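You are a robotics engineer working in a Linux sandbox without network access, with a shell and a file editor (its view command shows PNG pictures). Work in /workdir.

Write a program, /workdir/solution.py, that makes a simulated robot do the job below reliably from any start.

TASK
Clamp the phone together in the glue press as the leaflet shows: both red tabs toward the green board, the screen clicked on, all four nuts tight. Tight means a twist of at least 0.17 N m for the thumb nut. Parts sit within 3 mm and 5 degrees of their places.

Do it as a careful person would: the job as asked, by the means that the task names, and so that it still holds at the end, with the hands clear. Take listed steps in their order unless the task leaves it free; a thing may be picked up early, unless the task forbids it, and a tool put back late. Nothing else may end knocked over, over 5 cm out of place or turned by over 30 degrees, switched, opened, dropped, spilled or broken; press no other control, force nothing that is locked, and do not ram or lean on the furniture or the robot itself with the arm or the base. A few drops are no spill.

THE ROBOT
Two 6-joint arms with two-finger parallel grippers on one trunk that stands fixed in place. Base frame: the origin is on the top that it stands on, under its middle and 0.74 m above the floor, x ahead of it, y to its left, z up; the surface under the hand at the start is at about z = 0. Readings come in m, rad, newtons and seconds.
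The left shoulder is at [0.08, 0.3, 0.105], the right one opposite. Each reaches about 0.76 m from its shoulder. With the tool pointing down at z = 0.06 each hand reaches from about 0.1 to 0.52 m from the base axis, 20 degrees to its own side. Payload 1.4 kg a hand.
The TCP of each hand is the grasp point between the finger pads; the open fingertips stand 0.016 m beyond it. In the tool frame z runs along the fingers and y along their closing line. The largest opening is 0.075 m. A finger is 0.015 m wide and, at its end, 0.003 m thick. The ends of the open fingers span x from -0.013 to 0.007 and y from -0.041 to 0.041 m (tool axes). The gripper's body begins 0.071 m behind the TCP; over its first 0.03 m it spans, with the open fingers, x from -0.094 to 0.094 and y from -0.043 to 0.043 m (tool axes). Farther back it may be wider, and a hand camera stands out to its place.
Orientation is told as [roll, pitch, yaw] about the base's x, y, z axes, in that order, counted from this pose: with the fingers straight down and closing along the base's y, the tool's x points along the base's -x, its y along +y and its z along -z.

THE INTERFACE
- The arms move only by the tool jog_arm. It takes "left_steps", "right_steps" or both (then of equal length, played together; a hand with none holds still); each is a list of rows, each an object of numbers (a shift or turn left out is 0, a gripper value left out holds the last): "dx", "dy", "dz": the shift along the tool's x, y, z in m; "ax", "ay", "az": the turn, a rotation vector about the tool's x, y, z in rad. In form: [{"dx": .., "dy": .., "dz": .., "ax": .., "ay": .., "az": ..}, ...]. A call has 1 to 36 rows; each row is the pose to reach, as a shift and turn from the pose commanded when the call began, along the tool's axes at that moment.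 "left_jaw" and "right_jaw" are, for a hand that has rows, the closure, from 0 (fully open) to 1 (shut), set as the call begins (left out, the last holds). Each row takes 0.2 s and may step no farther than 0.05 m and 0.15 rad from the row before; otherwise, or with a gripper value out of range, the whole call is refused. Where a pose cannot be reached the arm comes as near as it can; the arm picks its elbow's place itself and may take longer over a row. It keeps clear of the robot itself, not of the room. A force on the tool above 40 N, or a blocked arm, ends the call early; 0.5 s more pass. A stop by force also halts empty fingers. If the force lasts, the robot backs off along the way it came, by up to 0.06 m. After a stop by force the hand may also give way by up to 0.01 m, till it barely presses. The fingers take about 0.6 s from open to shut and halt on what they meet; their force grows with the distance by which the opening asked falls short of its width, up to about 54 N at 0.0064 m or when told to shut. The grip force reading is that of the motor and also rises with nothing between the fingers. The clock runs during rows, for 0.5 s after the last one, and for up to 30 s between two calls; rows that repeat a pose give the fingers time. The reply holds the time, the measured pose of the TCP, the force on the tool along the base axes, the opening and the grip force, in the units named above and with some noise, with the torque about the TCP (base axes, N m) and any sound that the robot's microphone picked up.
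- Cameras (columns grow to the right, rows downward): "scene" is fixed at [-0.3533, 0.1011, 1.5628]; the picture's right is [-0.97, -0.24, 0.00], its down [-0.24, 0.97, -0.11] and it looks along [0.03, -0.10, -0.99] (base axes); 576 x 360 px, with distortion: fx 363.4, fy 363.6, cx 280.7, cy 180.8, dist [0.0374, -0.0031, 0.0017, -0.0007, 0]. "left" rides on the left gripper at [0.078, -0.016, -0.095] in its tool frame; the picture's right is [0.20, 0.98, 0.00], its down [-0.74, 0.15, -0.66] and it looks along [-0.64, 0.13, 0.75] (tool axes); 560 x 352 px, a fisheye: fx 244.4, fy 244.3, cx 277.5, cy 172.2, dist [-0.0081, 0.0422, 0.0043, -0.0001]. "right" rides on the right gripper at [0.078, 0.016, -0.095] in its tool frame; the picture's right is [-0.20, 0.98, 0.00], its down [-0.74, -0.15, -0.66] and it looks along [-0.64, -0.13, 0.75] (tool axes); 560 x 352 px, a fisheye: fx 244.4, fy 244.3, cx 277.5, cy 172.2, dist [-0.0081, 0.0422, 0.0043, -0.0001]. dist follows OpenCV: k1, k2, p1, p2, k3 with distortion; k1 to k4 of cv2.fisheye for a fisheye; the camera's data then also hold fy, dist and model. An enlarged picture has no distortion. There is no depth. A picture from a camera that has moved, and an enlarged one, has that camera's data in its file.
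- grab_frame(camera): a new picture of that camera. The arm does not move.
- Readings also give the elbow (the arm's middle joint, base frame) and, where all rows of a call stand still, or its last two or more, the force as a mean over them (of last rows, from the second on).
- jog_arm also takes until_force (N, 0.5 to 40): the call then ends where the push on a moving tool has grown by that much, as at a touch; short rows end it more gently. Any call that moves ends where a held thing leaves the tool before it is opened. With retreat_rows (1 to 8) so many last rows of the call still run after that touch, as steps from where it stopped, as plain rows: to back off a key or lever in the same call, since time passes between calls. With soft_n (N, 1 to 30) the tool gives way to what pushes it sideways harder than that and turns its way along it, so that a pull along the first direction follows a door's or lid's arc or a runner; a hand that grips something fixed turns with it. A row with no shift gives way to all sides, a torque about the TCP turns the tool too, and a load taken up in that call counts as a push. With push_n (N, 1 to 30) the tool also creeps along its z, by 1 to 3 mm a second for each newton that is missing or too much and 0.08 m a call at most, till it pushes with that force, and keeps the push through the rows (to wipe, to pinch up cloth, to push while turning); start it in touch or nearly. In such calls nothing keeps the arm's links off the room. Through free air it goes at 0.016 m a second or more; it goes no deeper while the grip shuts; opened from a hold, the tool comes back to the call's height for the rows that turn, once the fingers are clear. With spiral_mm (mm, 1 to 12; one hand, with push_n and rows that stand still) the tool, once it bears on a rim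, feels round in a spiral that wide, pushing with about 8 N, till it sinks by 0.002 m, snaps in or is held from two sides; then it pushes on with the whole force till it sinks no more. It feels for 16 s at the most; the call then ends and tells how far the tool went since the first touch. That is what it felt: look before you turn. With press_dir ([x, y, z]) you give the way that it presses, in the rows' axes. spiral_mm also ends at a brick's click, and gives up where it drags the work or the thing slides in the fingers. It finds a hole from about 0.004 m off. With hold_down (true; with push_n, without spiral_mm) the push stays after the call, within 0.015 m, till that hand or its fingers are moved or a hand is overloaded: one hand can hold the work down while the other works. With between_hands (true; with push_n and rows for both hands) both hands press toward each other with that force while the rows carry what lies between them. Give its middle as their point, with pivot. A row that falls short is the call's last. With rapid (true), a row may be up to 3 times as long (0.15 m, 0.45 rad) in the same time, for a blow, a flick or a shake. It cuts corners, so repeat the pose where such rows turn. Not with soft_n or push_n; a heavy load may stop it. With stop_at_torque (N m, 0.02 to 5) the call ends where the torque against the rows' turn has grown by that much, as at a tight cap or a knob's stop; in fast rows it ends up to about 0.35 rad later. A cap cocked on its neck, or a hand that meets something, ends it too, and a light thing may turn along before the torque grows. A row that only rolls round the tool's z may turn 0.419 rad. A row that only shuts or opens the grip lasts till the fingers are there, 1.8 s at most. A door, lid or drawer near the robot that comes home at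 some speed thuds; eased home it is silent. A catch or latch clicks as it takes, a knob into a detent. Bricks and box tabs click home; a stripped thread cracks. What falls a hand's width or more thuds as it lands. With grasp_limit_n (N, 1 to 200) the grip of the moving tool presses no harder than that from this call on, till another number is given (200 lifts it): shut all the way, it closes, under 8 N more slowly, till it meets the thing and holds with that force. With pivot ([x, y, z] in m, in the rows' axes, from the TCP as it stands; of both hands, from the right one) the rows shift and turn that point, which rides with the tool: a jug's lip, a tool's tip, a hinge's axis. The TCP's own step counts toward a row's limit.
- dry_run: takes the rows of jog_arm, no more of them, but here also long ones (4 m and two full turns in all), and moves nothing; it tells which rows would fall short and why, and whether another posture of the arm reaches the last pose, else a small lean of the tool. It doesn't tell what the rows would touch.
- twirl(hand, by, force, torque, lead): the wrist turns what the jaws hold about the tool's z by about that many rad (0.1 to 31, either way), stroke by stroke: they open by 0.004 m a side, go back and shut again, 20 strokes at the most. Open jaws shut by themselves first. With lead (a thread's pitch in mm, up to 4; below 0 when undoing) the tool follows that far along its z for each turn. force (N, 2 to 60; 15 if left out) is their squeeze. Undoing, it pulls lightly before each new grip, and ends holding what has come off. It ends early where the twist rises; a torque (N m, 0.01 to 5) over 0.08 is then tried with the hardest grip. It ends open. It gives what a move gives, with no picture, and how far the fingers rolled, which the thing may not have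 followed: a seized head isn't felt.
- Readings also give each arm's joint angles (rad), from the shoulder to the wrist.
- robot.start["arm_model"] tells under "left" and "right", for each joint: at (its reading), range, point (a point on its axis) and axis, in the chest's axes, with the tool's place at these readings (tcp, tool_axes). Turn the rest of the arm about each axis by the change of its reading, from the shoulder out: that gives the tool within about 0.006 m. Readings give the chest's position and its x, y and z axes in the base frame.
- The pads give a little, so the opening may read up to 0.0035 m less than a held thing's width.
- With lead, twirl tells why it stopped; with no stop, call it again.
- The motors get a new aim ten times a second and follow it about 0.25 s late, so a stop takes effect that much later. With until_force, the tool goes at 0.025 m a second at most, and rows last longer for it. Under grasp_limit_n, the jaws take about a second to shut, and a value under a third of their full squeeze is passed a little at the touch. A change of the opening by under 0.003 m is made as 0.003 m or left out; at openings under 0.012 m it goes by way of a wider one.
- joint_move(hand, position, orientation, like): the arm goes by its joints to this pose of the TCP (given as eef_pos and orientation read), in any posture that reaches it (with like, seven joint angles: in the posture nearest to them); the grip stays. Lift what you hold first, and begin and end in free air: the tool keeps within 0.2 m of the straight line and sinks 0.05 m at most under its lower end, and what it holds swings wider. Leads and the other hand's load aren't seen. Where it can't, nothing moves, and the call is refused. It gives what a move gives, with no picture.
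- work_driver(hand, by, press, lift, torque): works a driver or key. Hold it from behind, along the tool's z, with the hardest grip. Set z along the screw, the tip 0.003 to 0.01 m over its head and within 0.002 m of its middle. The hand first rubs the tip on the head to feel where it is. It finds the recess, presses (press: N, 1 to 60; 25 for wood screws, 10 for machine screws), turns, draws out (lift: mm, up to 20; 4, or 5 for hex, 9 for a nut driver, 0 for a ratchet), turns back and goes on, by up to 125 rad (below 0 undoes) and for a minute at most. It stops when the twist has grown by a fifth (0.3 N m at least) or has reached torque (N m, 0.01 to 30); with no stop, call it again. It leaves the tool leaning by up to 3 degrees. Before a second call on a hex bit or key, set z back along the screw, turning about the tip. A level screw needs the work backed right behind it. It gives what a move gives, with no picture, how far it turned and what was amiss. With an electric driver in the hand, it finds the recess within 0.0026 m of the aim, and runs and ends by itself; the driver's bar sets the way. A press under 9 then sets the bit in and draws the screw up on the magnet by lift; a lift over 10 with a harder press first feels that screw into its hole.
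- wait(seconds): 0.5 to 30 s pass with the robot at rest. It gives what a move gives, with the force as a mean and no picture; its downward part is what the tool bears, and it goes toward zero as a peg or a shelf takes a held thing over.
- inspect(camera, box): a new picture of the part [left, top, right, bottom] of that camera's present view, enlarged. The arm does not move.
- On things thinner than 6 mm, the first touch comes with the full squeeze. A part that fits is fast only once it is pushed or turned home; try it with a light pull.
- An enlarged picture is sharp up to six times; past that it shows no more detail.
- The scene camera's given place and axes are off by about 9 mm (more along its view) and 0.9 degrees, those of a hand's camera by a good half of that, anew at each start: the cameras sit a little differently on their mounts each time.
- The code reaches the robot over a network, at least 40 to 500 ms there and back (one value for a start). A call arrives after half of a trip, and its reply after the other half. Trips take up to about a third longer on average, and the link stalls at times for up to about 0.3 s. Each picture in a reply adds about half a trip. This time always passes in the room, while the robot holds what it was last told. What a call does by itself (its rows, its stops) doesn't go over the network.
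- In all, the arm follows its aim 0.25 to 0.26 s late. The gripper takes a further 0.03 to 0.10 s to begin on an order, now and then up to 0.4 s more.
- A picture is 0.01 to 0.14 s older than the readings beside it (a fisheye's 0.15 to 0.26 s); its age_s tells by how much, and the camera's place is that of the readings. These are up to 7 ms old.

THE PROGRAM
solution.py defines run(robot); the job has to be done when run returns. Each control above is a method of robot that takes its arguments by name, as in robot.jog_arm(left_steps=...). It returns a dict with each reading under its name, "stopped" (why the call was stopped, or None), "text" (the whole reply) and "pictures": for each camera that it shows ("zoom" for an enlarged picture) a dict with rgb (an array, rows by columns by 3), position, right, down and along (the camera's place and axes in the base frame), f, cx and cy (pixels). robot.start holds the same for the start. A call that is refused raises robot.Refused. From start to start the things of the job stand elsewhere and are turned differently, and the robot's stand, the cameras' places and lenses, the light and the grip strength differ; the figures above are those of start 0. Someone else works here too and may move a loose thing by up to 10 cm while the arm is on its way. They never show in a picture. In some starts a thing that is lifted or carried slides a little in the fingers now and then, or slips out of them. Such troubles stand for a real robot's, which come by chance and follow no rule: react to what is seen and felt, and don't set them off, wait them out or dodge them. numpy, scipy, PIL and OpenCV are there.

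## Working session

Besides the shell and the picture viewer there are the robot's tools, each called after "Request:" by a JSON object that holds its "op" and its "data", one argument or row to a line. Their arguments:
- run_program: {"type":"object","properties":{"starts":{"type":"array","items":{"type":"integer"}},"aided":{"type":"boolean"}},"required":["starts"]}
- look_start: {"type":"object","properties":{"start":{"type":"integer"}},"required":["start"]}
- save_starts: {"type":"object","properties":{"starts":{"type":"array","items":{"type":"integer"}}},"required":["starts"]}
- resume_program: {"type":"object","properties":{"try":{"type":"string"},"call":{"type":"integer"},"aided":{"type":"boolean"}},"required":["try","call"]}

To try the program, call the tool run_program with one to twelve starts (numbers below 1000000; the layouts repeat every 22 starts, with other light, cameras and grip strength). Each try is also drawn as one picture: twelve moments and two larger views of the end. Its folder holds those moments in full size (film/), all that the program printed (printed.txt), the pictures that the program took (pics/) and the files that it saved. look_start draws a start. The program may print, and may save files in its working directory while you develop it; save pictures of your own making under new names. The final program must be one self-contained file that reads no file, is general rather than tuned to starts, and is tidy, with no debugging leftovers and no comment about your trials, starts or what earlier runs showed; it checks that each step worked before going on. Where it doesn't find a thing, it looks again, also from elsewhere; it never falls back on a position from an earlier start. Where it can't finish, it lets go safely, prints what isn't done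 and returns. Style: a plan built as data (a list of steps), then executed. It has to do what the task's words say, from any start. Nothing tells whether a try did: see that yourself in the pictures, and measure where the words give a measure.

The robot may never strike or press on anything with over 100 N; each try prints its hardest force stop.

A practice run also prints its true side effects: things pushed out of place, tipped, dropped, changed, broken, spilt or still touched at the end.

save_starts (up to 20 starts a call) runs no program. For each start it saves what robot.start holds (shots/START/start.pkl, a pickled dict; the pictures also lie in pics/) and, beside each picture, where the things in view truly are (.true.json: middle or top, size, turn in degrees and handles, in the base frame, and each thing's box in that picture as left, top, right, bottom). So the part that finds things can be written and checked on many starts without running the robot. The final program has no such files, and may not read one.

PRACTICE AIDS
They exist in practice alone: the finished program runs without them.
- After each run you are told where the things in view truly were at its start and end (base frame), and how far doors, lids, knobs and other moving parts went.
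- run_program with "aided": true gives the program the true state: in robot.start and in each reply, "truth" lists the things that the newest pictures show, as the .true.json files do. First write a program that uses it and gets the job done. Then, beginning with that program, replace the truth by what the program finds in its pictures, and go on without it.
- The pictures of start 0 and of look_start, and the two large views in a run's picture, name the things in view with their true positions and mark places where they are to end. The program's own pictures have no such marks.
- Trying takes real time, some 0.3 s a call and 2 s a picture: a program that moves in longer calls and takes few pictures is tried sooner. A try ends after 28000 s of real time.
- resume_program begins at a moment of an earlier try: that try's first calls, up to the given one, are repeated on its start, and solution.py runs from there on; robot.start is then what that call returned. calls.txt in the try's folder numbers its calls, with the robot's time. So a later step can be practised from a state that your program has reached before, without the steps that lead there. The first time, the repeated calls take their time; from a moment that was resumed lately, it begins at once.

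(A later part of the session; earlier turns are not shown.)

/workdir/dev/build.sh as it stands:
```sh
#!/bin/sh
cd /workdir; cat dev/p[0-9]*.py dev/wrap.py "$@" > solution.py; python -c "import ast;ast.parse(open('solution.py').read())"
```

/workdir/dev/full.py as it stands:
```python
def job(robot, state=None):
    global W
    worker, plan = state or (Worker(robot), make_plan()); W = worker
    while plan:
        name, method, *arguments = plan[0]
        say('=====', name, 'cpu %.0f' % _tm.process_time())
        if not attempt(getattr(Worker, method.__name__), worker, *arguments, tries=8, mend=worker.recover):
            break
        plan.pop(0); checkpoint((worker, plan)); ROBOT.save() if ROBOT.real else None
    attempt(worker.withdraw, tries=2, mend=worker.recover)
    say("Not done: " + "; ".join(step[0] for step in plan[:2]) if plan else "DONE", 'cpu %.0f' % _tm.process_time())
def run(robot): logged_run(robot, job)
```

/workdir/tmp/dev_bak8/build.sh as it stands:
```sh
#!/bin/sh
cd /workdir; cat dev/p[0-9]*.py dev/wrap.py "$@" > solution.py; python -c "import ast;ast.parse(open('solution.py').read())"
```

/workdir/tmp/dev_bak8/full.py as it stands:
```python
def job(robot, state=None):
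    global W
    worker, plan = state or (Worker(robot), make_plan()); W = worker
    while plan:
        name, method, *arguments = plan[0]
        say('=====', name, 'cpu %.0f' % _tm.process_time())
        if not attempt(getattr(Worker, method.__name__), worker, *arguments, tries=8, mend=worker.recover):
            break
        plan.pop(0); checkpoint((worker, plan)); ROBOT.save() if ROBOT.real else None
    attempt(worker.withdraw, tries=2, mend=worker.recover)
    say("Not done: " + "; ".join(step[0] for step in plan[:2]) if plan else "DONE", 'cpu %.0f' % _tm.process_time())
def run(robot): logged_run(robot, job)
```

Request:
{"op": "run_program", "data": {
  "starts": [45,46,47,48,49,50,52,53,39,40,20,21],
  "aided": false
}}

```text
start 45: the program ran to its end; ended at 1908 s after 987 calls; force stops 0; side effects: none; picture: runs/030_start45/film.png
truly, at the start (base frame, m): end stop middle [0.373, -0.043, 0.013], turned 104.0 degrees; end stop middle [0.417, -0.175, 0.013], turned -20.0 degrees; open phone body middle [0.145, 0.172, 0.015], turned -112.0 degrees; slim battery middle [0.469, 0.249, 0.002], turned -39.0 degrees; press pad middle [0.191, -0.382, 0.016], turned -72.0 degrees; pressure plate middle [0.28, -0.353, 0.025], turned -72.0 degrees; clamp bar middle [0.348, -0.33, 0.017], turned 18.0 degrees; clamp bar middle [0.396, -0.315, 0.017], turned 18.0 degrees; replacement screen middle [0.234, 0.137, 0.013], turned -112.0 degrees; thumb nut middle [0.237, -0.209, 0.007], turned 83.0 degrees; thumb nut middle [0.445, 0.069, 0.007], turned 51.0 degrees; thumb nut middle [0.421, -0.475, 0.007], turned -79.0 degrees; scrap tray middle [0.37, 0.41, 0.012], turned -90.0 degrees; parts rest middle [0.289, -0.35, 0.006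], turned -72.0 degrees; cracked lcd middle [0.24, 0.42, 0.015], turned -90.0 degrees; parts rest middle [0.24, 0.42, 0.006], turned -90.0 degrees
truly, at the end (base frame, m): end stop middle [0.265, -0.023, 0.025], turned 90.0 degrees; end stop middle [0.265, -0.157, 0.025], turned -90.0 degrees; open phone body middle [0.265, -0.091, 0.023], turned -90.0 degrees; press pad middle [0.264, -0.09, 0.032], turned 90.0 degrees; pressure plate middle [0.265, -0.09, 0.049], turned 90.0 degrees; clamp bar middle [0.265, -0.055, 0.047], turned -90.0 degrees; clamp bar middle [0.265, -0.125, 0.047], turned -90.0 degrees; replacement screen middle [0.265, -0.091, 0.027], turned -90.0 degrees; thumb nut middle [0.218, -0.054, 0.059], turned 139.0 degrees; thumb nut middle [0.312, -0.054, 0.059], turned -57.0 degrees; thumb nut middle [0.312, -0.126, 0.059], turned 109.0 degrees; thumb nut middle [0.218, -0.126, 0.059], turned -165.0 degrees; cracked lcd middle [0.24, 0.42, 0.015], turned -90.0 degrees; parts rest middle [0.24, 0.42, 0.006], turned -90.0 degrees; handset back cover middle [0.255, 0.61, 0.038], turned -90.0 degrees; parts rest middle [0.289, -0.35, 0.006], turned -72.0 degrees
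Trouble: the battery is not where it was.
The nuts took 0.39, 0.38, 0.32, 0.34 N m.
The phone is clamped in the press.

start 46: the program ran to its end; ended at 1814 s after 912 calls; force stops 0; side effects: none; picture: runs/030_start46/film.png
truly, at the start (base frame, m): end stop middle [0.438, -0.021, 0.013], turned -21.0 degrees; end stop middle [0.451, -0.122, 0.013], turned 87.0 degrees; open phone body middle [0.228, 0.162, 0.015], turned -88.0 degrees; slim battery middle [0.347, -0.078, 0.01], turned 2.0 degrees; press pad middle [0.236, -0.262, 0.016], turned -87.0 degrees; pressure plate middle [0.163, 0.018, 0.019], turned -104.0 degrees; clamp bar middle [0.4, -0.255, 0.017], turned 3.0 degrees; clamp bar middle [0.45, -0.252, 0.017], turned 3.0 degrees; replacement screen middle [0.324, 0.165, 0.013], turned -88.0 degrees; thumb nut middle [0.062, 0.091, 0.007], turned 78.0 degrees; thumb nut middle [0.341, 0.057, 0.007], turned 59.0 degrees; thumb nut middle [0.27, -0.163, 0.007], turned 33.0 degrees; thumb nut middle [0.351, -0.38, 0.007], turned 153.0 degrees; parts rest middle [0.338, -0.257, 0.006], turned -87.0 degrees; parts rest middle [0.321, 0.165, 0.006], turned -88.0 degrees; scrap tray middle [0.37, 0.46, 0.012], turned -90.0 degrees
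truly, at the end (base frame, m): end stop middle [0.265, -0.107, 0.025], turned -90.0 degrees; end stop middle [0.265, 0.027, 0.025], turned 90.0 degrees; open phone body middle [0.265, -0.039, 0.023], turned -90.0 degrees; press pad middle [0.264, -0.041, 0.032], turned -90.0 degrees; pressure plate middle [0.265, -0.04, 0.049], turned -90.0 degrees; clamp bar middle [0.265, -0.075, 0.047], turned -90.0 degrees; clamp bar middle [0.265, -0.005, 0.047], turned -90.0 degrees; replacement screen middle [0.265, -0.039, 0.027], turned -90.0 degrees; thumb nut middle [0.312, -0.004, 0.059], turned 132.0 degrees; thumb nut middle [0.218, -0.076, 0.059], turned 26.0 degrees; thumb nut middle [0.312, -0.076, 0.059], turned 50.0 degrees; thumb nut middle [0.218, -0.004, 0.059], turned 62.0 degrees; cracked lcd middle [0.24, 0.47, 0.015], turned -90.0 degrees; parts rest middle [0.24, 0.47, 0.006], turned -90.0 degrees; handset back cover middle [0.255, 0.66, 0.038], turned -90.0 degrees; scrap tray middle [0.37, 0.46, 0.012], turned -90.0 degrees
Trouble: the pad is not in the fingers.
Trouble: the clamp bar is not in the fingers.
The nuts took 0.36, 0.32, 0.43, 0.35 N m.
The phone is clamped in the press.

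start 47: the program ran to its end; ended at 2140 s after 1060 calls; force stops 0; side effects: none; picture: runs/030_start47/film.png
truly, at the start (base frame, m): end stop middle [0.391, 0.469, 0.013], turned -110.0 degrees; end stop middle [0.435, 0.106, 0.013], turned 173.0 degrees; open phone body middle [0.183, 0.324, 0.015], turned -97.0 degrees; slim battery middle [0.346, 0.192, 0.01], turned -163.0 degrees; press pad middle [0.139, -0.092, 0.016], turned -114.0 degrees; pressure plate middle [0.197, -0.216, 0.019], turned 78.0 degrees; clamp bar middle [0.29, -0.158, 0.017], turned -24.0 degrees; clamp bar middle [0.336, -0.178, 0.017], turned -24.0 degrees; replacement screen middle [0.278, 0.313, 0.013], turned -97.0 degrees; thumb nut middle [0.464, 0.22, 0.007], turned -168.0 degrees; thumb nut middle [0.411, -0.234, 0.007], turned -173.0 degrees; parts rest middle [0.275, 0.313, 0.006], turned -97.0 degrees; leaflet middle [0.608, 0.129, 0.133], turned -91.0 degrees; parts rest middle [0.233, -0.134, 0.006], turned -114.0 degrees; scrap tray middle [0.37, 0.61, 0.012], turned -90.0 degrees; cracked lcd middle [0.24, 0.62, 0.015], turned -90.0 degrees
truly, at the end (base frame, m): end stop middle [0.265, 0.043, 0.025], turned -89.0 degrees; end stop middle [0.265, 0.177, 0.025], turned 90.0 degrees; open phone body middle [0.264, 0.111, 0.023], turned -90.0 degrees; press pad middle [0.264, 0.111, 0.032], turned -90.0 degrees; pressure plate middle [0.266, 0.11, 0.049], turned -90.0 degrees; clamp bar middle [0.265, 0.145, 0.047], turned 90.0 degrees; clamp bar middle [0.266, 0.075, 0.047], turned -90.0 degrees; replacement screen middle [0.264, 0.111, 0.027], turned -91.0 degrees; thumb nut middle [0.218, 0.146, 0.059], turned 91.0 degrees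; thumb nut middle [0.312, 0.146, 0.059], turned -170.0 degrees; thumb nut middle [0.312, 0.074, 0.059], turned 111.0 degrees; thumb nut middle [0.218, 0.074, 0.059], turned -93.0 degrees; parts rest middle [0.275, 0.313, 0.006], turned -97.0 degrees; scrap tray middle [0.37, 0.61, 0.012], turned -90.0 degrees; parts rest middle [0.233, -0.134, 0.006], turned -114.0 degrees; handset back cover middle [0.255, 0.81, 0.038], turned -90.0 degrees
Trouble: the phone body is not in the fingers.
The nuts took 0.40, 0.32, 0.37, 0.35 N m.
The phone is clamped in the press.

start 48: the program ran to its end; ended at 1833 s after 913 calls; force stops 0; side effects: none; picture: runs/030_start48/film.png
truly, at the start (base frame, m): end stop middle [0.413, 0.084, 0.013], turned -92.0 degrees; end stop middle [0.406, 0.004, 0.013], turned -53.0 degrees; open phone body middle [0.246, 0.317, 0.015], turned -87.0 degrees; slim battery middle [0.403, 0.192, 0.002], turned -23.0 degrees; press pad middle [0.193, -0.12, 0.016], turned -103.0 degrees; pressure plate middle [0.284, -0.141, 0.025], turned -103.0 degrees; clamp bar middle [0.354, -0.157, 0.017], turned -13.0 degrees; clamp bar middle [0.403, -0.168, 0.017], turned -13.0 degrees; replacement screen middle [0.341, 0.322, 0.013], turned -87.0 degrees; thumb nut middle [0.261, 0.222, 0.007], turned -17.0 degrees; thumb nut middle [0.474, 0.181, 0.007], turned -29.0 degrees; thumb nut middle [0.148, 0.114, 0.007], turned 19.0 degrees; thumb nut middle [0.097, 0.126, 0.007], turned -135.0 degrees; parts rest middle [0.338, 0.322, 0.006], turned -87.0 degrees; parts rest middle [0.293, -0.143, 0.006], turned -103.0 degrees; leaflet middle [0.608, 0.12, 0.133], turned -92.0 degrees
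truly, at the end (base frame, m): end stop middle [0.265, 0.044, 0.025], turned -90.0 degrees; end stop middle [0.265, 0.177, 0.025], turned 90.0 degrees; open phone body middle [0.266, 0.111, 0.023], turned -90.0 degrees; press pad middle [0.264, 0.111, 0.032], turned -90.0 degrees; pressure plate middle [0.265, 0.109, 0.049], turned -89.0 degrees; clamp bar middle [0.265, 0.145, 0.047], turned -90.0 degrees; clamp bar middle [0.265, 0.075, 0.047], turned -90.0 degrees; replacement screen middle [0.266, 0.111, 0.027], turned -90.0 degrees; thumb nut middle [0.218, 0.074, 0.059], turned 144.0 degrees; thumb nut middle [0.312, 0.146, 0.059], turned -41.0 degrees; thumb nut middle [0.312, 0.074, 0.059], turned -87.0 degrees; thumb nut middle [0.218, 0.146, 0.059], turned 140.0 degrees; parts rest middle [0.338, 0.322, 0.006], turned -87.0 degrees; scrap tray middle [0.37, 0.61, 0.012], turned -90.0 degrees; parts rest middle [0.293, -0.143, 0.006], turned -103.0 degrees; handset back cover middle [0.255, 0.81, 0.038], turned -90.0 degrees
Trouble: the fingers did not get down beside the thumb nut.
The nuts took 0.40, 0.35, 0.31, 0.34 N m.
The phone is clamped in the press.

start 49: the program ran to its end; ended at 2105 s after 963 calls; force stops 0; side effects: none; picture: runs/030_start49/film.png
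truly, at the start (base frame, m): end stop middle [0.43, 0.055, 0.013], turned 26.0 degrees; end stop middle [0.37, -0.143, 0.013], turned 152.0 degrees; open phone body middle [0.232, 0.175, 0.015], turned -90.0 degrees; slim battery middle [0.467, 0.187, 0.008], turned -100.0 degrees; press pad middle [0.233, -0.304, 0.016], turned -82.0 degrees; pressure plate middle [0.154, -0.151, 0.013], turned -92.0 degrees; clamp bar middle [0.396, -0.282, 0.017], turned 8.0 degrees; clamp bar middle [0.446, -0.275, 0.017], turned 8.0 degrees; replacement screen middle [0.328, 0.175, 0.013], turned -90.0 degrees; thumb nut middle [0.37, 0.269, 0.007], turned -91.0 degrees; parts rest middle [0.335, -0.29, 0.006], turned -82.0 degrees; parts rest middle [0.325, 0.175, 0.006], turned -90.0 degrees; scrap tray middle [0.37, 0.46, 0.012], turned -90.0 degrees; cracked lcd middle [0.24, 0.47, 0.015], turned -90.0 degrees; parts rest middle [0.24, 0.47, 0.006], turned -90.0 degrees; leaflet middle [0.603, -0.108, 0.133], turned -89.0 degrees
truly, at the end (base frame, m): end stop middle [0.265, 0.027, 0.025], turned 90.0 degrees; end stop middle [0.265, -0.107, 0.025], turned -90.0 degrees; open phone body middle [0.265, -0.039, 0.023], turned -90.0 degrees; press pad middle [0.265, -0.04, 0.032], turned 90.0 degrees; pressure plate middle [0.266, -0.04, 0.049], turned 90.0 degrees; clamp bar middle [0.265, -0.075, 0.047], turned -90.0 degrees; clamp bar middle [0.265, -0.004, 0.047], turned 90.0 degrees; replacement screen middle [0.265, -0.039, 0.027], turned -90.0 degrees; thumb nut middle [0.312, -0.076, 0.059], turned -50.0 degrees; thumb nut middle [0.218, -0.004, 0.059], turned -169.0 degrees; thumb nut middle [0.218, -0.076, 0.059], turned -100.0 degrees; thumb nut middle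 [0.312, -0.004, 0.059], turned 94.0 degrees; scrap tray middle [0.37, 0.46, 0.012], turned -90.0 degrees; handset back cover middle [0.255, 0.66, 0.038], turned -90.0 degrees; parts rest middle [0.335, -0.29, 0.006], turned -82.0 degrees; parts rest middle [0.325, 0.175, 0.006], turned -90.0 degrees
The nuts took 0.36, 0.32, 0.35, 0.33 N m.
The phone is clamped in the press.

start 50: the program ran to its end; ended at 2228 s after 994 calls; force stops 0; side effects: none; picture: runs/030_start50/film.png
truly, at the start (base frame, m): end stop middle [0.394, 0.181, 0.013], turned -99.0 degrees; end stop middle [0.365, 0.095, 0.013], turned 12.0 degrees; open phone body middle [0.263, 0.284, 0.015], turned -81.0 degrees; slim battery middle [0.37, 0.39, 0.01], turned 72.0 degrees; press pad middle [0.233, -0.173, 0.016], turned -83.0 degrees; pressure plate middle [0.325, -0.161, 0.025], turned -83.0 degrees; clamp bar middle [0.396, -0.152, 0.017], turned 7.0 degrees; clamp bar middle [0.446, -0.145, 0.017], turned 7.0 degrees; replacement screen middle [0.358, 0.298, 0.013], turned -81.0 degrees; thumb nut middle [0.466, 0.017, 0.007], turned 178.0 degrees; thumb nut middle [0.444, 0.068, 0.007], turned -167.0 degrees; parts rest middle [0.355, 0.298, 0.006], turned -81.0 degrees; parts rest middle [0.335, -0.16, 0.006], turned -83.0 degrees; scrap tray middle [0.37, 0.56, 0.012], turned -90.0 degrees; leaflet middle [0.614, 0.06, 0.133], turned -90.0 degrees; cracked lcd middle [0.24, 0.57, 0.015], turned -90.0 degrees
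truly, at the end (base frame, m): end stop middle [0.265, -0.007, 0.025], turned -90.0 degrees; end stop middle [0.265, 0.127, 0.025], turned 90.0 degrees; open phone body middle [0.265, 0.061, 0.023], turned -90.0 degrees; press pad middle [0.265, 0.058, 0.032], turned -90.0 degrees; pressure plate middle [0.266, 0.06, 0.049], turned -90.0 degrees; clamp bar middle [0.265, 0.096, 0.047], turned 90.0 degrees; clamp bar middle [0.266, 0.025, 0.047], turned -90.0 degrees; replacement screen middle [0.265, 0.061, 0.027], turned -90.0 degrees; thumb nut middle [0.218, 0.024, 0.059], turned 167.0 degrees; thumb nut middle [0.312, 0.096, 0.059], turned 169.0 degrees; thumb nut middle [0.312, 0.024, 0.059], turned 63.0 degrees; thumb nut middle [0.218, 0.096, 0.059], turned 170.0 degrees; cracked lcd middle [0.24, 0.57, 0.015], turned -90.0 degrees; parts rest middle [0.24, 0.57, 0.006], turned -90.0 degrees; scrap tray middle [0.37, 0.56, 0.012], turned -90.0 degrees; parts rest middle [0.355, 0.298, 0.006], turned -81.0 degrees
Trouble: the battery does not sit in its place.
The nuts took 0.36, 0.32, 0.36, 0.37 N m.
The phone is clamped in the press.

start 52: the program ran to its end; ended at 2001 s after 1032 calls; force stops 0; side effects: none; picture: runs/030_start52/film.png
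truly, at the start (base frame, m): end stop middle [0.461, -0.002, 0.013], turned 75.0 degrees; end stop middle [0.434, -0.094, 0.013], turned 8.0 degrees; open phone body middle [0.252, 0.189, 0.015], turned -92.0 degrees; slim battery middle [0.132, 0.175, 0.002], turned -127.0 degrees; press pad middle [0.165, -0.241, 0.016], turned -102.0 degrees; pressure plate middle [0.276, -0.227, 0.024], turned -95.0 degrees; clamp bar middle [0.326, -0.274, 0.017], turned -12.0 degrees; clamp bar middle [0.375, -0.284, 0.017], turned -12.0 degrees; replacement screen middle [0.348, 0.186, 0.013], turned -92.0 degrees; thumb nut middle [0.12, 0.059, 0.007], turned -178.0 degrees; thumb nut middle [0.369, -0.094, 0.007], turned 104.0 degrees; thumb nut middle [0.355, -0.011, 0.007], turned -13.0 degrees; thumb nut middle [0.143, -0.074, 0.007], turned 154.0 degrees; parts rest middle [0.345, 0.186, 0.006], turned -92.0 degrees; parts rest middle [0.266, -0.262, 0.006], turned -102.0 degrees; scrap tray middle [0.37, 0.46, 0.012], turned -90.0 degrees
truly, at the end (base frame, m): end stop middle [0.265, 0.027, 0.025], turned 91.0 degrees; end stop middle [0.265, -0.107, 0.025], turned -91.0 degrees; open phone body middle [0.266, -0.04, 0.023], turned -90.0 degrees; press pad middle [0.265, -0.039, 0.032], turned -90.0 degrees; pressure plate middle [0.265, -0.04, 0.049], turned -90.0 degrees; clamp bar middle [0.265, -0.075, 0.047], turned -90.0 degrees; clamp bar middle [0.266, -0.005, 0.047], turned -90.0 degrees; replacement screen middle [0.266, -0.04, 0.027], turned -90.0 degrees; thumb nut middle [0.218, -0.076, 0.059], turned 58.0 degrees; thumb nut middle [0.312, -0.076, 0.059], turned 79.0 degrees; thumb nut middle [0.218, -0.004, 0.059], turned -13.0 degrees; thumb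 nut middle [0.312, -0.004, 0.059], turned -179.0 degrees; handset back cover middle [0.255, 0.66, 0.038], turned -90.0 degrees; handset chassis middle [0.255, 0.66, 0.028], turned -90.0 degrees; scrap tray middle [0.37, 0.46, 0.012], turned -90.0 degrees; parts rest middle [0.266, -0.262, 0.006], turned -102.0 degrees
Trouble: the thumb nut is not where it was.
The nuts took 0.32, 0.33, 0.33, 0.38 N m.
The phone is clamped in the press.

start 53: the program ran to its end; ended at 2372 s after 989 calls; force stops 0; side effects: none; picture: runs/030_start53/film.png
truly, at the start (base frame, m): end stop middle [0.435, 0.069, 0.013], turned 9.0 degrees; end stop middle [0.468, -0.045, 0.013], turned 27.0 degrees; open phone body middle [0.236, 0.23, 0.015], turned -74.0 degrees; slim battery middle [0.334, 0.217, 0.016], turned 133.0 degrees; press pad middle [0.261, -0.277, 0.016], turned -67.0 degrees; pressure plate middle [0.347, -0.241, 0.025], turned -67.0 degrees; clamp bar middle [0.413, -0.213, 0.017], turned 23.0 degrees; clamp bar middle [0.459, -0.194, 0.017], turned 23.0 degrees; replacement screen middle [0.328, 0.257, 0.013], turned -74.0 degrees; thumb nut middle [0.435, 0.141, 0.007], turned -50.0 degrees; thumb nut middle [0.094, -0.032, 0.007], turned 70.0 degrees; thumb nut middle [0.382, 0.002, 0.007], turned -89.0 degrees; thumb nut middle [0.341, 0.086, 0.007], turned 178.0 degrees; parts rest middle [0.356, -0.237, 0.006], turned -67.0 degrees; parts rest middle [0.325, 0.256, 0.006], turned -74.0 degrees; scrap tray middle [0.37, 0.51, 0.012], turned -90.0 degrees
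truly, at the end (base frame, m): end stop middle [0.265, -0.057, 0.025], turned -90.0 degrees; end stop middle [0.265, 0.077, 0.025], turned 90.0 degrees; open phone body middle [0.265, 0.011, 0.023], turned -90.0 degrees; press pad middle [0.264, 0.009, 0.032], turned -90.0 degrees; pressure plate middle [0.266, 0.01, 0.049], turned -90.0 degrees; clamp bar middle [0.266, 0.045, 0.047], turned 90.0 degrees; clamp bar middle [0.265, -0.025, 0.047], turned -90.0 degrees; replacement screen middle [0.265, 0.011, 0.027], turned -90.0 degrees; thumb nut middle [0.218, -0.026, 0.059], turned 48.0 degrees; thumb nut middle [0.312, 0.046, 0.059], turned 107.0 degrees; thumb nut middle [0.312, -0.026, 0.059], turned -85.0 degrees; thumb nut middle [0.218, 0.046, 0.059], turned 131.0 degrees; parts rest middle [0.24, 0.52, 0.006], turned -90.0 degrees; scrap tray middle [0.37, 0.51, 0.012], turned -90.0 degrees; handset back cover middle [0.255, 0.71, 0.038], turned -90.0 degrees; handset chassis middle [0.255, 0.71, 0.028], turned -90.0 degrees
Trouble: the clamp bar is not in the fingers.
The nuts took 0.41, 0.35, 0.38, 0.37 N m.
The phone is clamped in the press.

start 39: the program ran to its end; ended at 1941 s after 913 calls; force stops 0; side effects: none; picture: runs/030_start39/film.png
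truly, at the start (base frame, m): end stop middle [0.397, 0.114, 0.013], turned 130.0 degrees; end stop middle [0.421, 0.018, 0.013], turned 149.0 degrees; open phone body middle [0.192, 0.228, 0.015], turned -90.0 degrees; slim battery middle [0.406, 0.299, 0.002], turned 163.0 degrees; press pad middle [0.201, -0.233, 0.016], turned -106.0 degrees; pressure plate middle [0.314, -0.135, 0.02], turned -93.0 degrees; clamp bar middle [0.359, -0.28, 0.017], turned -16.0 degrees; clamp bar middle [0.407, -0.294, 0.017], turned -16.0 degrees; replacement screen middle [0.288, 0.228, 0.013], turned -90.0 degrees; thumb nut middle [0.402, -0.067, 0.007], turned 103.0 degrees; thumb nut middle [0.288, 0.122, 0.007], turned -107.0 degrees; thumb nut middle [0.172, 0.103, 0.007], turned -79.0 degrees; thumb nut middle [0.168, 0.032, 0.007], turned -67.0 degrees; parts rest middle [0.3, -0.262, 0.006], turned -106.0 degrees; parts rest middle [0.285, 0.228, 0.006], turned -90.0 degrees; scrap tray middle [0.37, 0.51, 0.012], turned -90.0 degrees
truly, at the end (base frame, m): end stop middle [0.265, -0.057, 0.025], turned -91.0 degrees; end stop middle [0.265, 0.077, 0.025], turned 90.0 degrees; open phone body middle [0.266, 0.011, 0.023], turned -90.0 degrees; press pad middle [0.265, 0.011, 0.032], turned -90.0 degrees; pressure plate middle [0.265, 0.011, 0.049], turned -90.0 degrees; clamp bar middle [0.266, 0.045, 0.047], turned -90.0 degrees; clamp bar middle [0.265, -0.026, 0.047], turned -90.0 degrees; replacement screen middle [0.266, 0.011, 0.027], turned -90.0 degrees; thumb nut middle [0.218, 0.046, 0.059], turned 152.0 degrees; thumb nut middle [0.312, 0.046, 0.059], turned 107.0 degrees; thumb nut middle [0.312, -0.026, 0.059], turned -99.0 degrees; thumb nut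 middle [0.218, -0.026, 0.059], turned -21.0 degrees; scrap tray middle [0.37, 0.51, 0.012], turned -90.0 degrees; parts rest middle [0.3, -0.262, 0.006], turned -106.0 degrees; handset back cover middle [0.255, 0.71, 0.038], turned -90.0 degrees; handset chassis middle [0.255, 0.71, 0.028], turned -90.0 degrees
Trouble: the thumb nut is not where it was.
The nuts took 0.41, 0.32, 0.32, 0.35 N m.
The phone is clamped in the press.

start 40: the program ran to its end; ended at 1598 s after 568 calls; force stops 0; side effects: none; picture: runs/030_start40/film.png
truly, at the start (base frame, m): end stop middle [0.421, 0.075, 0.013], turned -173.0 degrees; end stop middle [0.417, -0.154, 0.013], turned -13.0 degrees; open phone body middle [0.158, 0.118, 0.015], turned -65.0 degrees; slim battery middle [0.274, 0.198, 0.016], turned 7.0 degrees; press pad middle [0.236, -0.362, 0.016], turned -64.0 degrees; pressure plate middle [0.319, -0.321, 0.025], turned -64.0 degrees; clamp bar middle [0.384, -0.289, 0.017], turned 26.0 degrees; clamp bar middle [0.429, -0.267, 0.017], turned 26.0 degrees; replacement screen middle [0.245, 0.159, 0.013], turned -65.0 degrees; thumb nut middle [0.168, -0.06, 0.007], turned 141.0 degrees; thumb nut middle [0.276, 0.029, 0.007], turned 128.0 degrees; thumb nut middle [0.368, 0.028, 0.007], turned -112.0 degrees; thumb nut middle [0.404, -0.052, 0.007], turned 173.0 degrees; parts rest middle [0.328, -0.317, 0.006], turned -64.0 degrees; scrap tray middle [0.37, 0.41, 0.012], turned -90.0 degrees; cracked lcd middle [0.24, 0.42, 0.015], turned -90.0 degrees
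truly, at the end (base frame, m): end stop middle [0.265, -0.023, 0.025], turned 90.0 degrees; end stop middle [0.265, -0.157, 0.025], turned -90.0 degrees; open phone body middle [0.264, -0.091, 0.023], turned -90.0 degrees; press pad middle [0.265, -0.091, 0.033], turned 89.0 degrees; pressure plate middle [0.264, -0.091, 0.05], turned 90.0 degrees; clamp bar middle [0.265, -0.126, 0.048], turned 90.0 degrees; clamp bar middle [0.265, -0.054, 0.048], turned -90.0 degrees; replacement screen middle [0.264, -0.091, 0.028], turned -90.0 degrees; thumb nut middle [0.218, -0.054, 0.06], turned 147.0 degrees; thumb nut middle [0.218, -0.126, 0.06], turned -51.0 degrees; thumb nut middle [0.312, -0.126, 0.06], turned -120.0 degrees; thumb nut middle [0.404, -0.052, 0.007], turned 173.0 degrees; handset back cover middle [0.255, 0.61, 0.038], turned -90.0 degrees; scrap tray middle [0.37, 0.41, 0.012], turned -90.0 degrees; parts rest middle [0.328, -0.317, 0.006], turned -64.0 degrees; screw stand middle [0.37, 0.61, 0.006], turned -90.0 degrees
Trouble: the pressure plate does not sit in its place.
Trouble: the pressure plate does not sit in its place.
Trouble: there is no way to take the thumb nut.
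Trouble: there is no way to take the thumb nut.
Trouble: there is no way to take the thumb nut.
Trouble: there is no way to take the thumb nut.
Trouble: there is no way to take the thumb nut.
Trouble: there is no way to take the thumb nut.
Trouble: there is no way to take the thumb nut.
Trouble: there is no way to take the thumb nut.
Not done: screw nut 4 on; tighten the nuts, crosswise; look the work over.

start 20: the program ran to its end; ended at 2479 s after 1022 calls; force stops 0; side effects: none; picture: runs/030_start20/film.png
truly, at the start (base frame, m): end stop middle [0.133, 0.154, 0.013], turned 123.0 degrees; end stop middle [0.436, 0.007, 0.013], turned 132.0 degrees; open phone body middle [0.261, 0.315, 0.015], turned -88.0 degrees; slim battery middle [0.375, 0.28, 0.016], turned 43.0 degrees; press pad middle [0.233, -0.191, 0.016], turned -81.0 degrees; pressure plate middle [0.325, -0.177, 0.025], turned -81.0 degrees; clamp bar middle [0.396, -0.166, 0.017], turned 9.0 degrees; clamp bar middle [0.446, -0.159, 0.017], turned 9.0 degrees; replacement screen middle [0.357, 0.318, 0.013], turned -88.0 degrees; thumb nut middle [0.151, 0.027, 0.007], turned -141.0 degrees; thumb nut middle [0.123, -0.073, 0.007], turned -43.0 degrees; thumb nut middle [0.521, -0.205, 0.007], turned -155.0 degrees; thumb nut middle [0.143, -0.181, 0.007], turned -176.0 degrees; parts rest middle [0.354, 0.318, 0.006], turned -88.0 degrees; parts rest middle [0.335, -0.176, 0.006], turned -81.0 degrees; scrap tray middle [0.37, 0.56, 0.012], turned -90.0 degrees
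truly, at the end (base frame, m): end stop middle [0.265, 0.127, 0.025], turned 90.0 degrees; end stop middle [0.265, -0.007, 0.025], turned -90.0 degrees; open phone body middle [0.264, 0.061, 0.023], turned -90.0 degrees; press pad middle [0.265, 0.058, 0.032], turned -90.0 degrees; pressure plate middle [0.265, 0.061, 0.049], turned -90.0 degrees; clamp bar middle [0.265, 0.095, 0.047], turned 90.0 degrees; clamp bar middle [0.265, 0.025, 0.047], turned -90.0 degrees; replacement screen middle [0.264, 0.061, 0.027], turned -90.0 degrees; thumb nut middle [0.218, 0.096, 0.059], turned 53.0 degrees; thumb nut middle [0.312, 0.024, 0.059], turned -96.0 degrees; thumb nut middle [0.312, 0.096, 0.059], turned 103.0 degrees; thumb nut middle [0.218, 0.024, 0.059], turned -142.0 degrees; cracked lcd middle [0.24, 0.57, 0.015], turned -90.0 degrees; parts rest middle [0.24, 0.57, 0.006], turned -90.0 degrees; scrap tray middle [0.37, 0.56, 0.012], turned -90.0 degrees; parts rest middle [0.354, 0.318, 0.006], turned -88.0 degrees
Trouble: the end stop is not where it was.
Trouble: the fingers did not get down beside the thumb nut.
The nuts took 0.33, 0.32, 0.35, 0.32 N m.
The phone is clamped in the press.

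start 21: the program ran to its end; ended at 2448 s after 1008 calls; force stops 0; side effects: none; picture: runs/030_start21/film.png
truly, at the start (base frame, m): end stop middle [0.413, 0.054, 0.013], turned -86.0 degrees; end stop middle [0.42, -0.032, 0.013], turned -129.0 degrees; open phone body middle [0.219, 0.193, 0.015], turned -83.0 degrees; slim battery middle [0.345, 0.253, 0.016], turned -163.0 degrees; press pad middle [0.232, -0.205, 0.016], turned -90.0 degrees; pressure plate middle [0.323, -0.282, 0.02], turned -88.0 degrees; clamp bar middle [0.397, -0.205, 0.017], turned 0.0 degrees; clamp bar middle [0.447, -0.205, 0.017], turned 0.0 degrees; replacement screen middle [0.314, 0.205, 0.013], turned -83.0 degrees; thumb nut middle [0.187, -0.003, 0.007], turned 178.0 degrees; thumb nut middle [0.468, -0.103, 0.007], turned -155.0 degrees; thumb nut middle [0.146, -0.092, 0.007], turned -34.0 degrees; thumb nut middle [0.22, -0.339, 0.007], turned 168.0 degrees; parts rest middle [0.335, -0.205, 0.006], turned -90.0 degrees; parts rest middle [0.311, 0.205, 0.006], turned -83.0 degrees; scrap tray middle [0.37, 0.51, 0.012], turned -90.0 degrees
truly, at the end (base frame, m): end stop middle [0.265, -0.057, 0.025], turned -90.0 degrees; end stop middle [0.265, 0.077, 0.025], turned 90.0 degrees; open phone body middle [0.265, 0.011, 0.023], turned -90.0 degrees; press pad middle [0.265, 0.009, 0.032], turned -90.0 degrees; pressure plate middle [0.265, 0.009, 0.049], turned -90.0 degrees; clamp bar middle [0.266, 0.045, 0.047], turned -90.0 degrees; clamp bar middle [0.265, -0.025, 0.047], turned -90.0 degrees; replacement screen middle [0.265, 0.011, 0.027], turned -90.0 degrees; thumb nut middle [0.218, 0.046, 0.059], turned 36.0 degrees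; thumb nut middle [0.218, -0.026, 0.059], turned 48.0 degrees; thumb nut middle [0.312, -0.026, 0.059], turned -38.0 degrees; thumb nut middle [0.312, 0.046, 0.059], turned 98.0 degrees; scrap tray middle [0.37, 0.51, 0.012], turned -90.0 degrees; handset back cover middle [0.255, 0.71, 0.038], turned -90.0 degrees; parts rest middle [0.335, -0.205, 0.006], turned -90.0 degrees; parts rest middle [0.311, 0.205, 0.006], turned -83.0 degrees
The nuts took 0.35, 0.36, 0.41, 0.37 N m.
The phone is clamped in the press.
```

View /workdir/runs/030_start40/film.png

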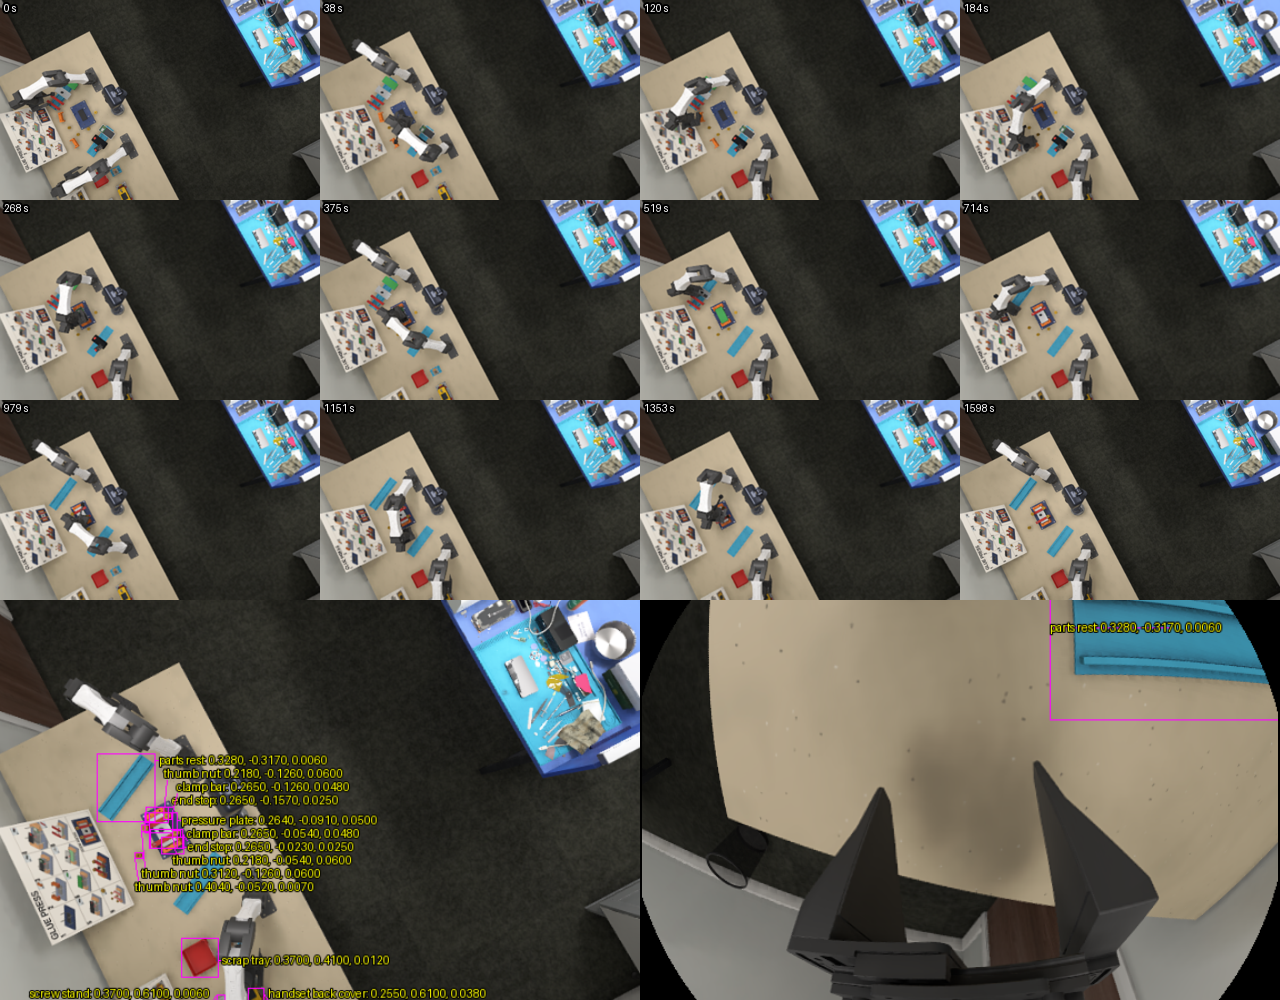

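```bash
cd /workdir; ls runs/030_start40 runs/030_start40/film; tail -60 runs/030_start40/calls.txt | cut -c1-200; ls runs/030_start40/pics | tail -30
```

```text
runs/030_start40:
calls.txt
film
film.png
pics
printed.txt
solution.py

runs/030_start40/film:
00_0s.png
01_38s.png
02_120s.png
03_184s.png
04_268s.png
05_375s.png
06_519s.png
07_714s.png
08_979s.png
09_1151s.png
10_1353s.png
11_1598s.png
509 1259.2 s jog_arm
510 1261.0 s jog_arm
511 1267.0 s jog_arm
512 1268.3 s jog_arm
513 1271.7 s jog_arm
514 1273.5 s jog_arm
515 1279.6 s jog_arm
516 1280.8 s jog_arm
517 1284.2 s jog_arm
518 1285.8 s jog_arm
519 1291.9 s jog_arm
520 1293.1 s jog_arm
521 1296.6 s jog_arm
522 1298.2 s jog_arm
523 1304.3 s jog_arm
524 1305.5 s jog_arm
525 1309.0 s jog_arm
526 1310.5 s jog_arm
527 1314.0 s jog_arm
528 1315.2 s jog_arm
529 1317.3 s jog_arm
530 1317.4 s grab_frame
531 1317.6 s inspect
532 1348.5 s joint_move
533 1349.7 s jog_arm
534 1351.2 s jog_arm
535 1352.6 s jog_arm
536 1352.8 s grab_frame
537 1383.6 s joint_move
538 1384.7 s jog_arm
539 1386.1 s jog_arm
540 1387.5 s jog_arm
541 1387.6 s grab_frame
542 1418.5 s joint_move
543 1419.5 s jog_arm
544 1420.9 s jog_arm
545 1422.3 s jog_arm
546 1422.5 s grab_frame
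547 1453.3 s joint_move
548 1454.3 s jog_arm
549 1455.8 s jog_arm
550 1457.2 s jog_arm
551 1457.3 s grab_frame
552 1488.2 s joint_move
553 1489.2 s jog_arm
554 1490.6 s jog_arm
555 1490.7 s grab_frame
556 1521.6 s joint_move
557 1522.6 s jog_arm
558 1524.0 s jog_arm
559 1524.2 s grab_frame
560 1555.0 s joint_move
561 1556.1 s jog_arm
562 1557.5 s jog_arm
563 1557.6 s grab_frame
564 1588.5 s joint_move
565 1589.5 s jog_arm
566 1590.9 s jog_arm
567 1591.0 s grab_frame
568 1597.5 s jog_arm
518_zoom.json
518_zoom.png
525_right.json
525_right.png
526_zoom.json
526_zoom.png
538_right.json
538_right.png
539_zoom.json
539_zoom.png
583_right.json
583_right.png
584_zoom.json
584_zoom.png
590_right.json
590_right.png
595_right.json
595_right.png
600_right.json
600_right.png
606_right.json
606_right.png
610_right.json
610_right.png
614_right.json
614_right.png
619_right.json
619_right.png
623_right.json
623_right.png
```

```bash
cd /workdir; dev/build.sh dev/full.py; python tmp/undef.py solution.py
```

```text
undefined set()
unused {'__getattr__', 'persistent_load', 'persistent_id', 'resumed_run'}
unknown attrs set()
unread attrs set()
```

Request:
{"op": "run_program", "data": {
  "starts": [40],
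  "aided": true
}}

```text
start 40: the program ran to its end; ended at 1435 s after 515 calls; force stops 0; side effects: none; picture: runs/031_start40/film.png
truly, at the start (base frame, m): end stop middle [0.421, 0.075, 0.013], turned -173.0 degrees; end stop middle [0.417, -0.154, 0.013], turned -13.0 degrees; open phone body middle [0.158, 0.118, 0.015], turned -65.0 degrees; slim battery middle [0.274, 0.198, 0.016], turned 7.0 degrees; press pad middle [0.236, -0.362, 0.016], turned -64.0 degrees; pressure plate middle [0.319, -0.321, 0.025], turned -64.0 degrees; clamp bar middle [0.384, -0.289, 0.017], turned 26.0 degrees; clamp bar middle [0.429, -0.267, 0.017], turned 26.0 degrees; replacement screen middle [0.245, 0.159, 0.013], turned -65.0 degrees; thumb nut middle [0.168, -0.06, 0.007], turned 141.0 degrees; thumb nut middle [0.276, 0.029, 0.007], turned 128.0 degrees; thumb nut middle [0.368, 0.028, 0.007], turned -112.0 degrees; thumb nut middle [0.404, -0.052, 0.007], turned 173.0 degrees; parts rest middle [0.328, -0.317, 0.006], turned -64.0 degrees; scrap tray middle [0.37, 0.41, 0.012], turned -90.0 degrees; cracked lcd middle [0.24, 0.42, 0.015], turned -90.0 degrees
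truly, at the end (base frame, m): end stop middle [0.265, -0.023, 0.025], turned 90.0 degrees; end stop middle [0.265, -0.157, 0.025], turned -90.0 degrees; open phone body middle [0.264, -0.091, 0.023], turned -90.0 degrees; press pad middle [0.265, -0.091, 0.033], turned 90.0 degrees; pressure plate middle [0.265, -0.091, 0.05], turned -90.0 degrees; clamp bar middle [0.265, -0.126, 0.048], turned 90.0 degrees; clamp bar middle [0.265, -0.053, 0.048], turned -90.0 degrees; replacement screen middle [0.264, -0.091, 0.028], turned -90.0 degrees; thumb nut middle [0.168, -0.06, 0.007], turned 141.0 degrees; thumb nut middle [0.312, -0.126, 0.06], turned -59.0 degrees; thumb nut middle [0.218, -0.054, 0.06], turned 60.0 degrees; thumb nut middle [0.218, -0.126, 0.06], turned 145.0 degrees; handset back cover middle [0.255, 0.61, 0.038], turned -90.0 degrees; scrap tray middle [0.37, 0.41, 0.012], turned -90.0 degrees; parts rest middle [0.328, -0.317, 0.006], turned -64.0 degrees; screw stand middle [0.37, 0.61, 0.006], turned -90.0 degrees
Trouble: the pad does not sit in its place.
Trouble: there is no way to take the thumb nut.
Trouble: there is no way to take the thumb nut.
Trouble: there is no way to take the thumb nut.
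Trouble: there is no way to take the thumb nut.
Trouble: there is no way to take the thumb nut.
Trouble: there is no way to take the thumb nut.
Trouble: there is no way to take the thumb nut.
Trouble: there is no way to take the thumb nut.
[#515 t=1435 r=4012] Not done: screw nut 4 on; tighten the nuts, crosswise cpu 2138
```

```bash
cd /workdir; cp tmp/final_v1.py solution.py; grep -n "sweep\|barred\|leaflet\|anchor\|=====" runs/031_start40/say.txt | cut -c1-170 | head -70; ls runs/031_start40
```

```text
1:[#0 t=0 r=0] ===== find the press and the parts cpu 1
9:[#16 t=38 r=51] leaflet 391 0.74 [ 10.43 334.27   3.55  -0.1   -0.05  -1.23]
18:[#33 t=82 r=105] leaflet 823 0.74 [ 11.48 333.65   3.47  -0.43   0.08  -1.15]
20:[#33 t=82 r=105] anchor [275.31 -92.66   0.     0.     0.   -88.93]
34:[#33 t=82 r=146] ===== put end stop 1 on its pins cpu 58
48:[#55 t=161 r=260] ===== put end stop 2 on its pins cpu 69
62:[#76 t=202 r=328] ===== lay the phone body between the stops cpu 75
77:[#97 t=242 r=387] ===== lay the battery in, its tab toward the board cpu 84
107:[#135 t=331 r=513] ===== lay the screen on, its tab toward the board cpu 104
121:[#157 t=377 r=580] ===== click the screen on cpu 111
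125:[#165 t=398 r=608] ===== lay the pad on the screen cpu 112
161:[#215 t=484 r=745] ===== lay the pressure plate on the pad cpu 133
177:[#237 t=526 r=805] ===== put clamp bar 1 over its studs cpu 142
191:[#258 t=561 r=862] ===== put clamp bar 2 over its studs cpu 146
205:[#279 t=600 r=927] ===== screw nut 1 on cpu 151
206:[#279 t=600 r=927]   sweep left 0
207:[#279 t=600 r=928]   sweep right 31
234:[#344 t=782 r=1234] ===== screw nut 2 on cpu 166
235:[#344 t=782 r=1234]   sweep left 31
236:[#344 t=782 r=1235]   sweep right 32
264:[#407 t=955 r=1528] ===== screw nut 3 on cpu 176
265:[#407 t=955 r=1528]   sweep left 3
266:[#407 t=955 r=1528]   sweep right 32
294:[#476 t=1153 r=1834] ===== screw nut 4 on cpu 190
295:[#476 t=1153 r=1834]   sweep left 6
296:[#476 t=1153 r=1834]   sweep right 14
calls.txt
ck_033.pkl
ck_055.pkl
ck_076.pkl
ck_097.pkl
ck_135.pkl
ck_157.pkl
ck_165.pkl
ck_215.pkl
ck_237.pkl
ck_258.pkl
ck_279.pkl
ck_344.pkl
ck_407.pkl
ck_476.pkl
film
film.png
log.pkl
pics
printed.txt
say.txt
solution.py
```

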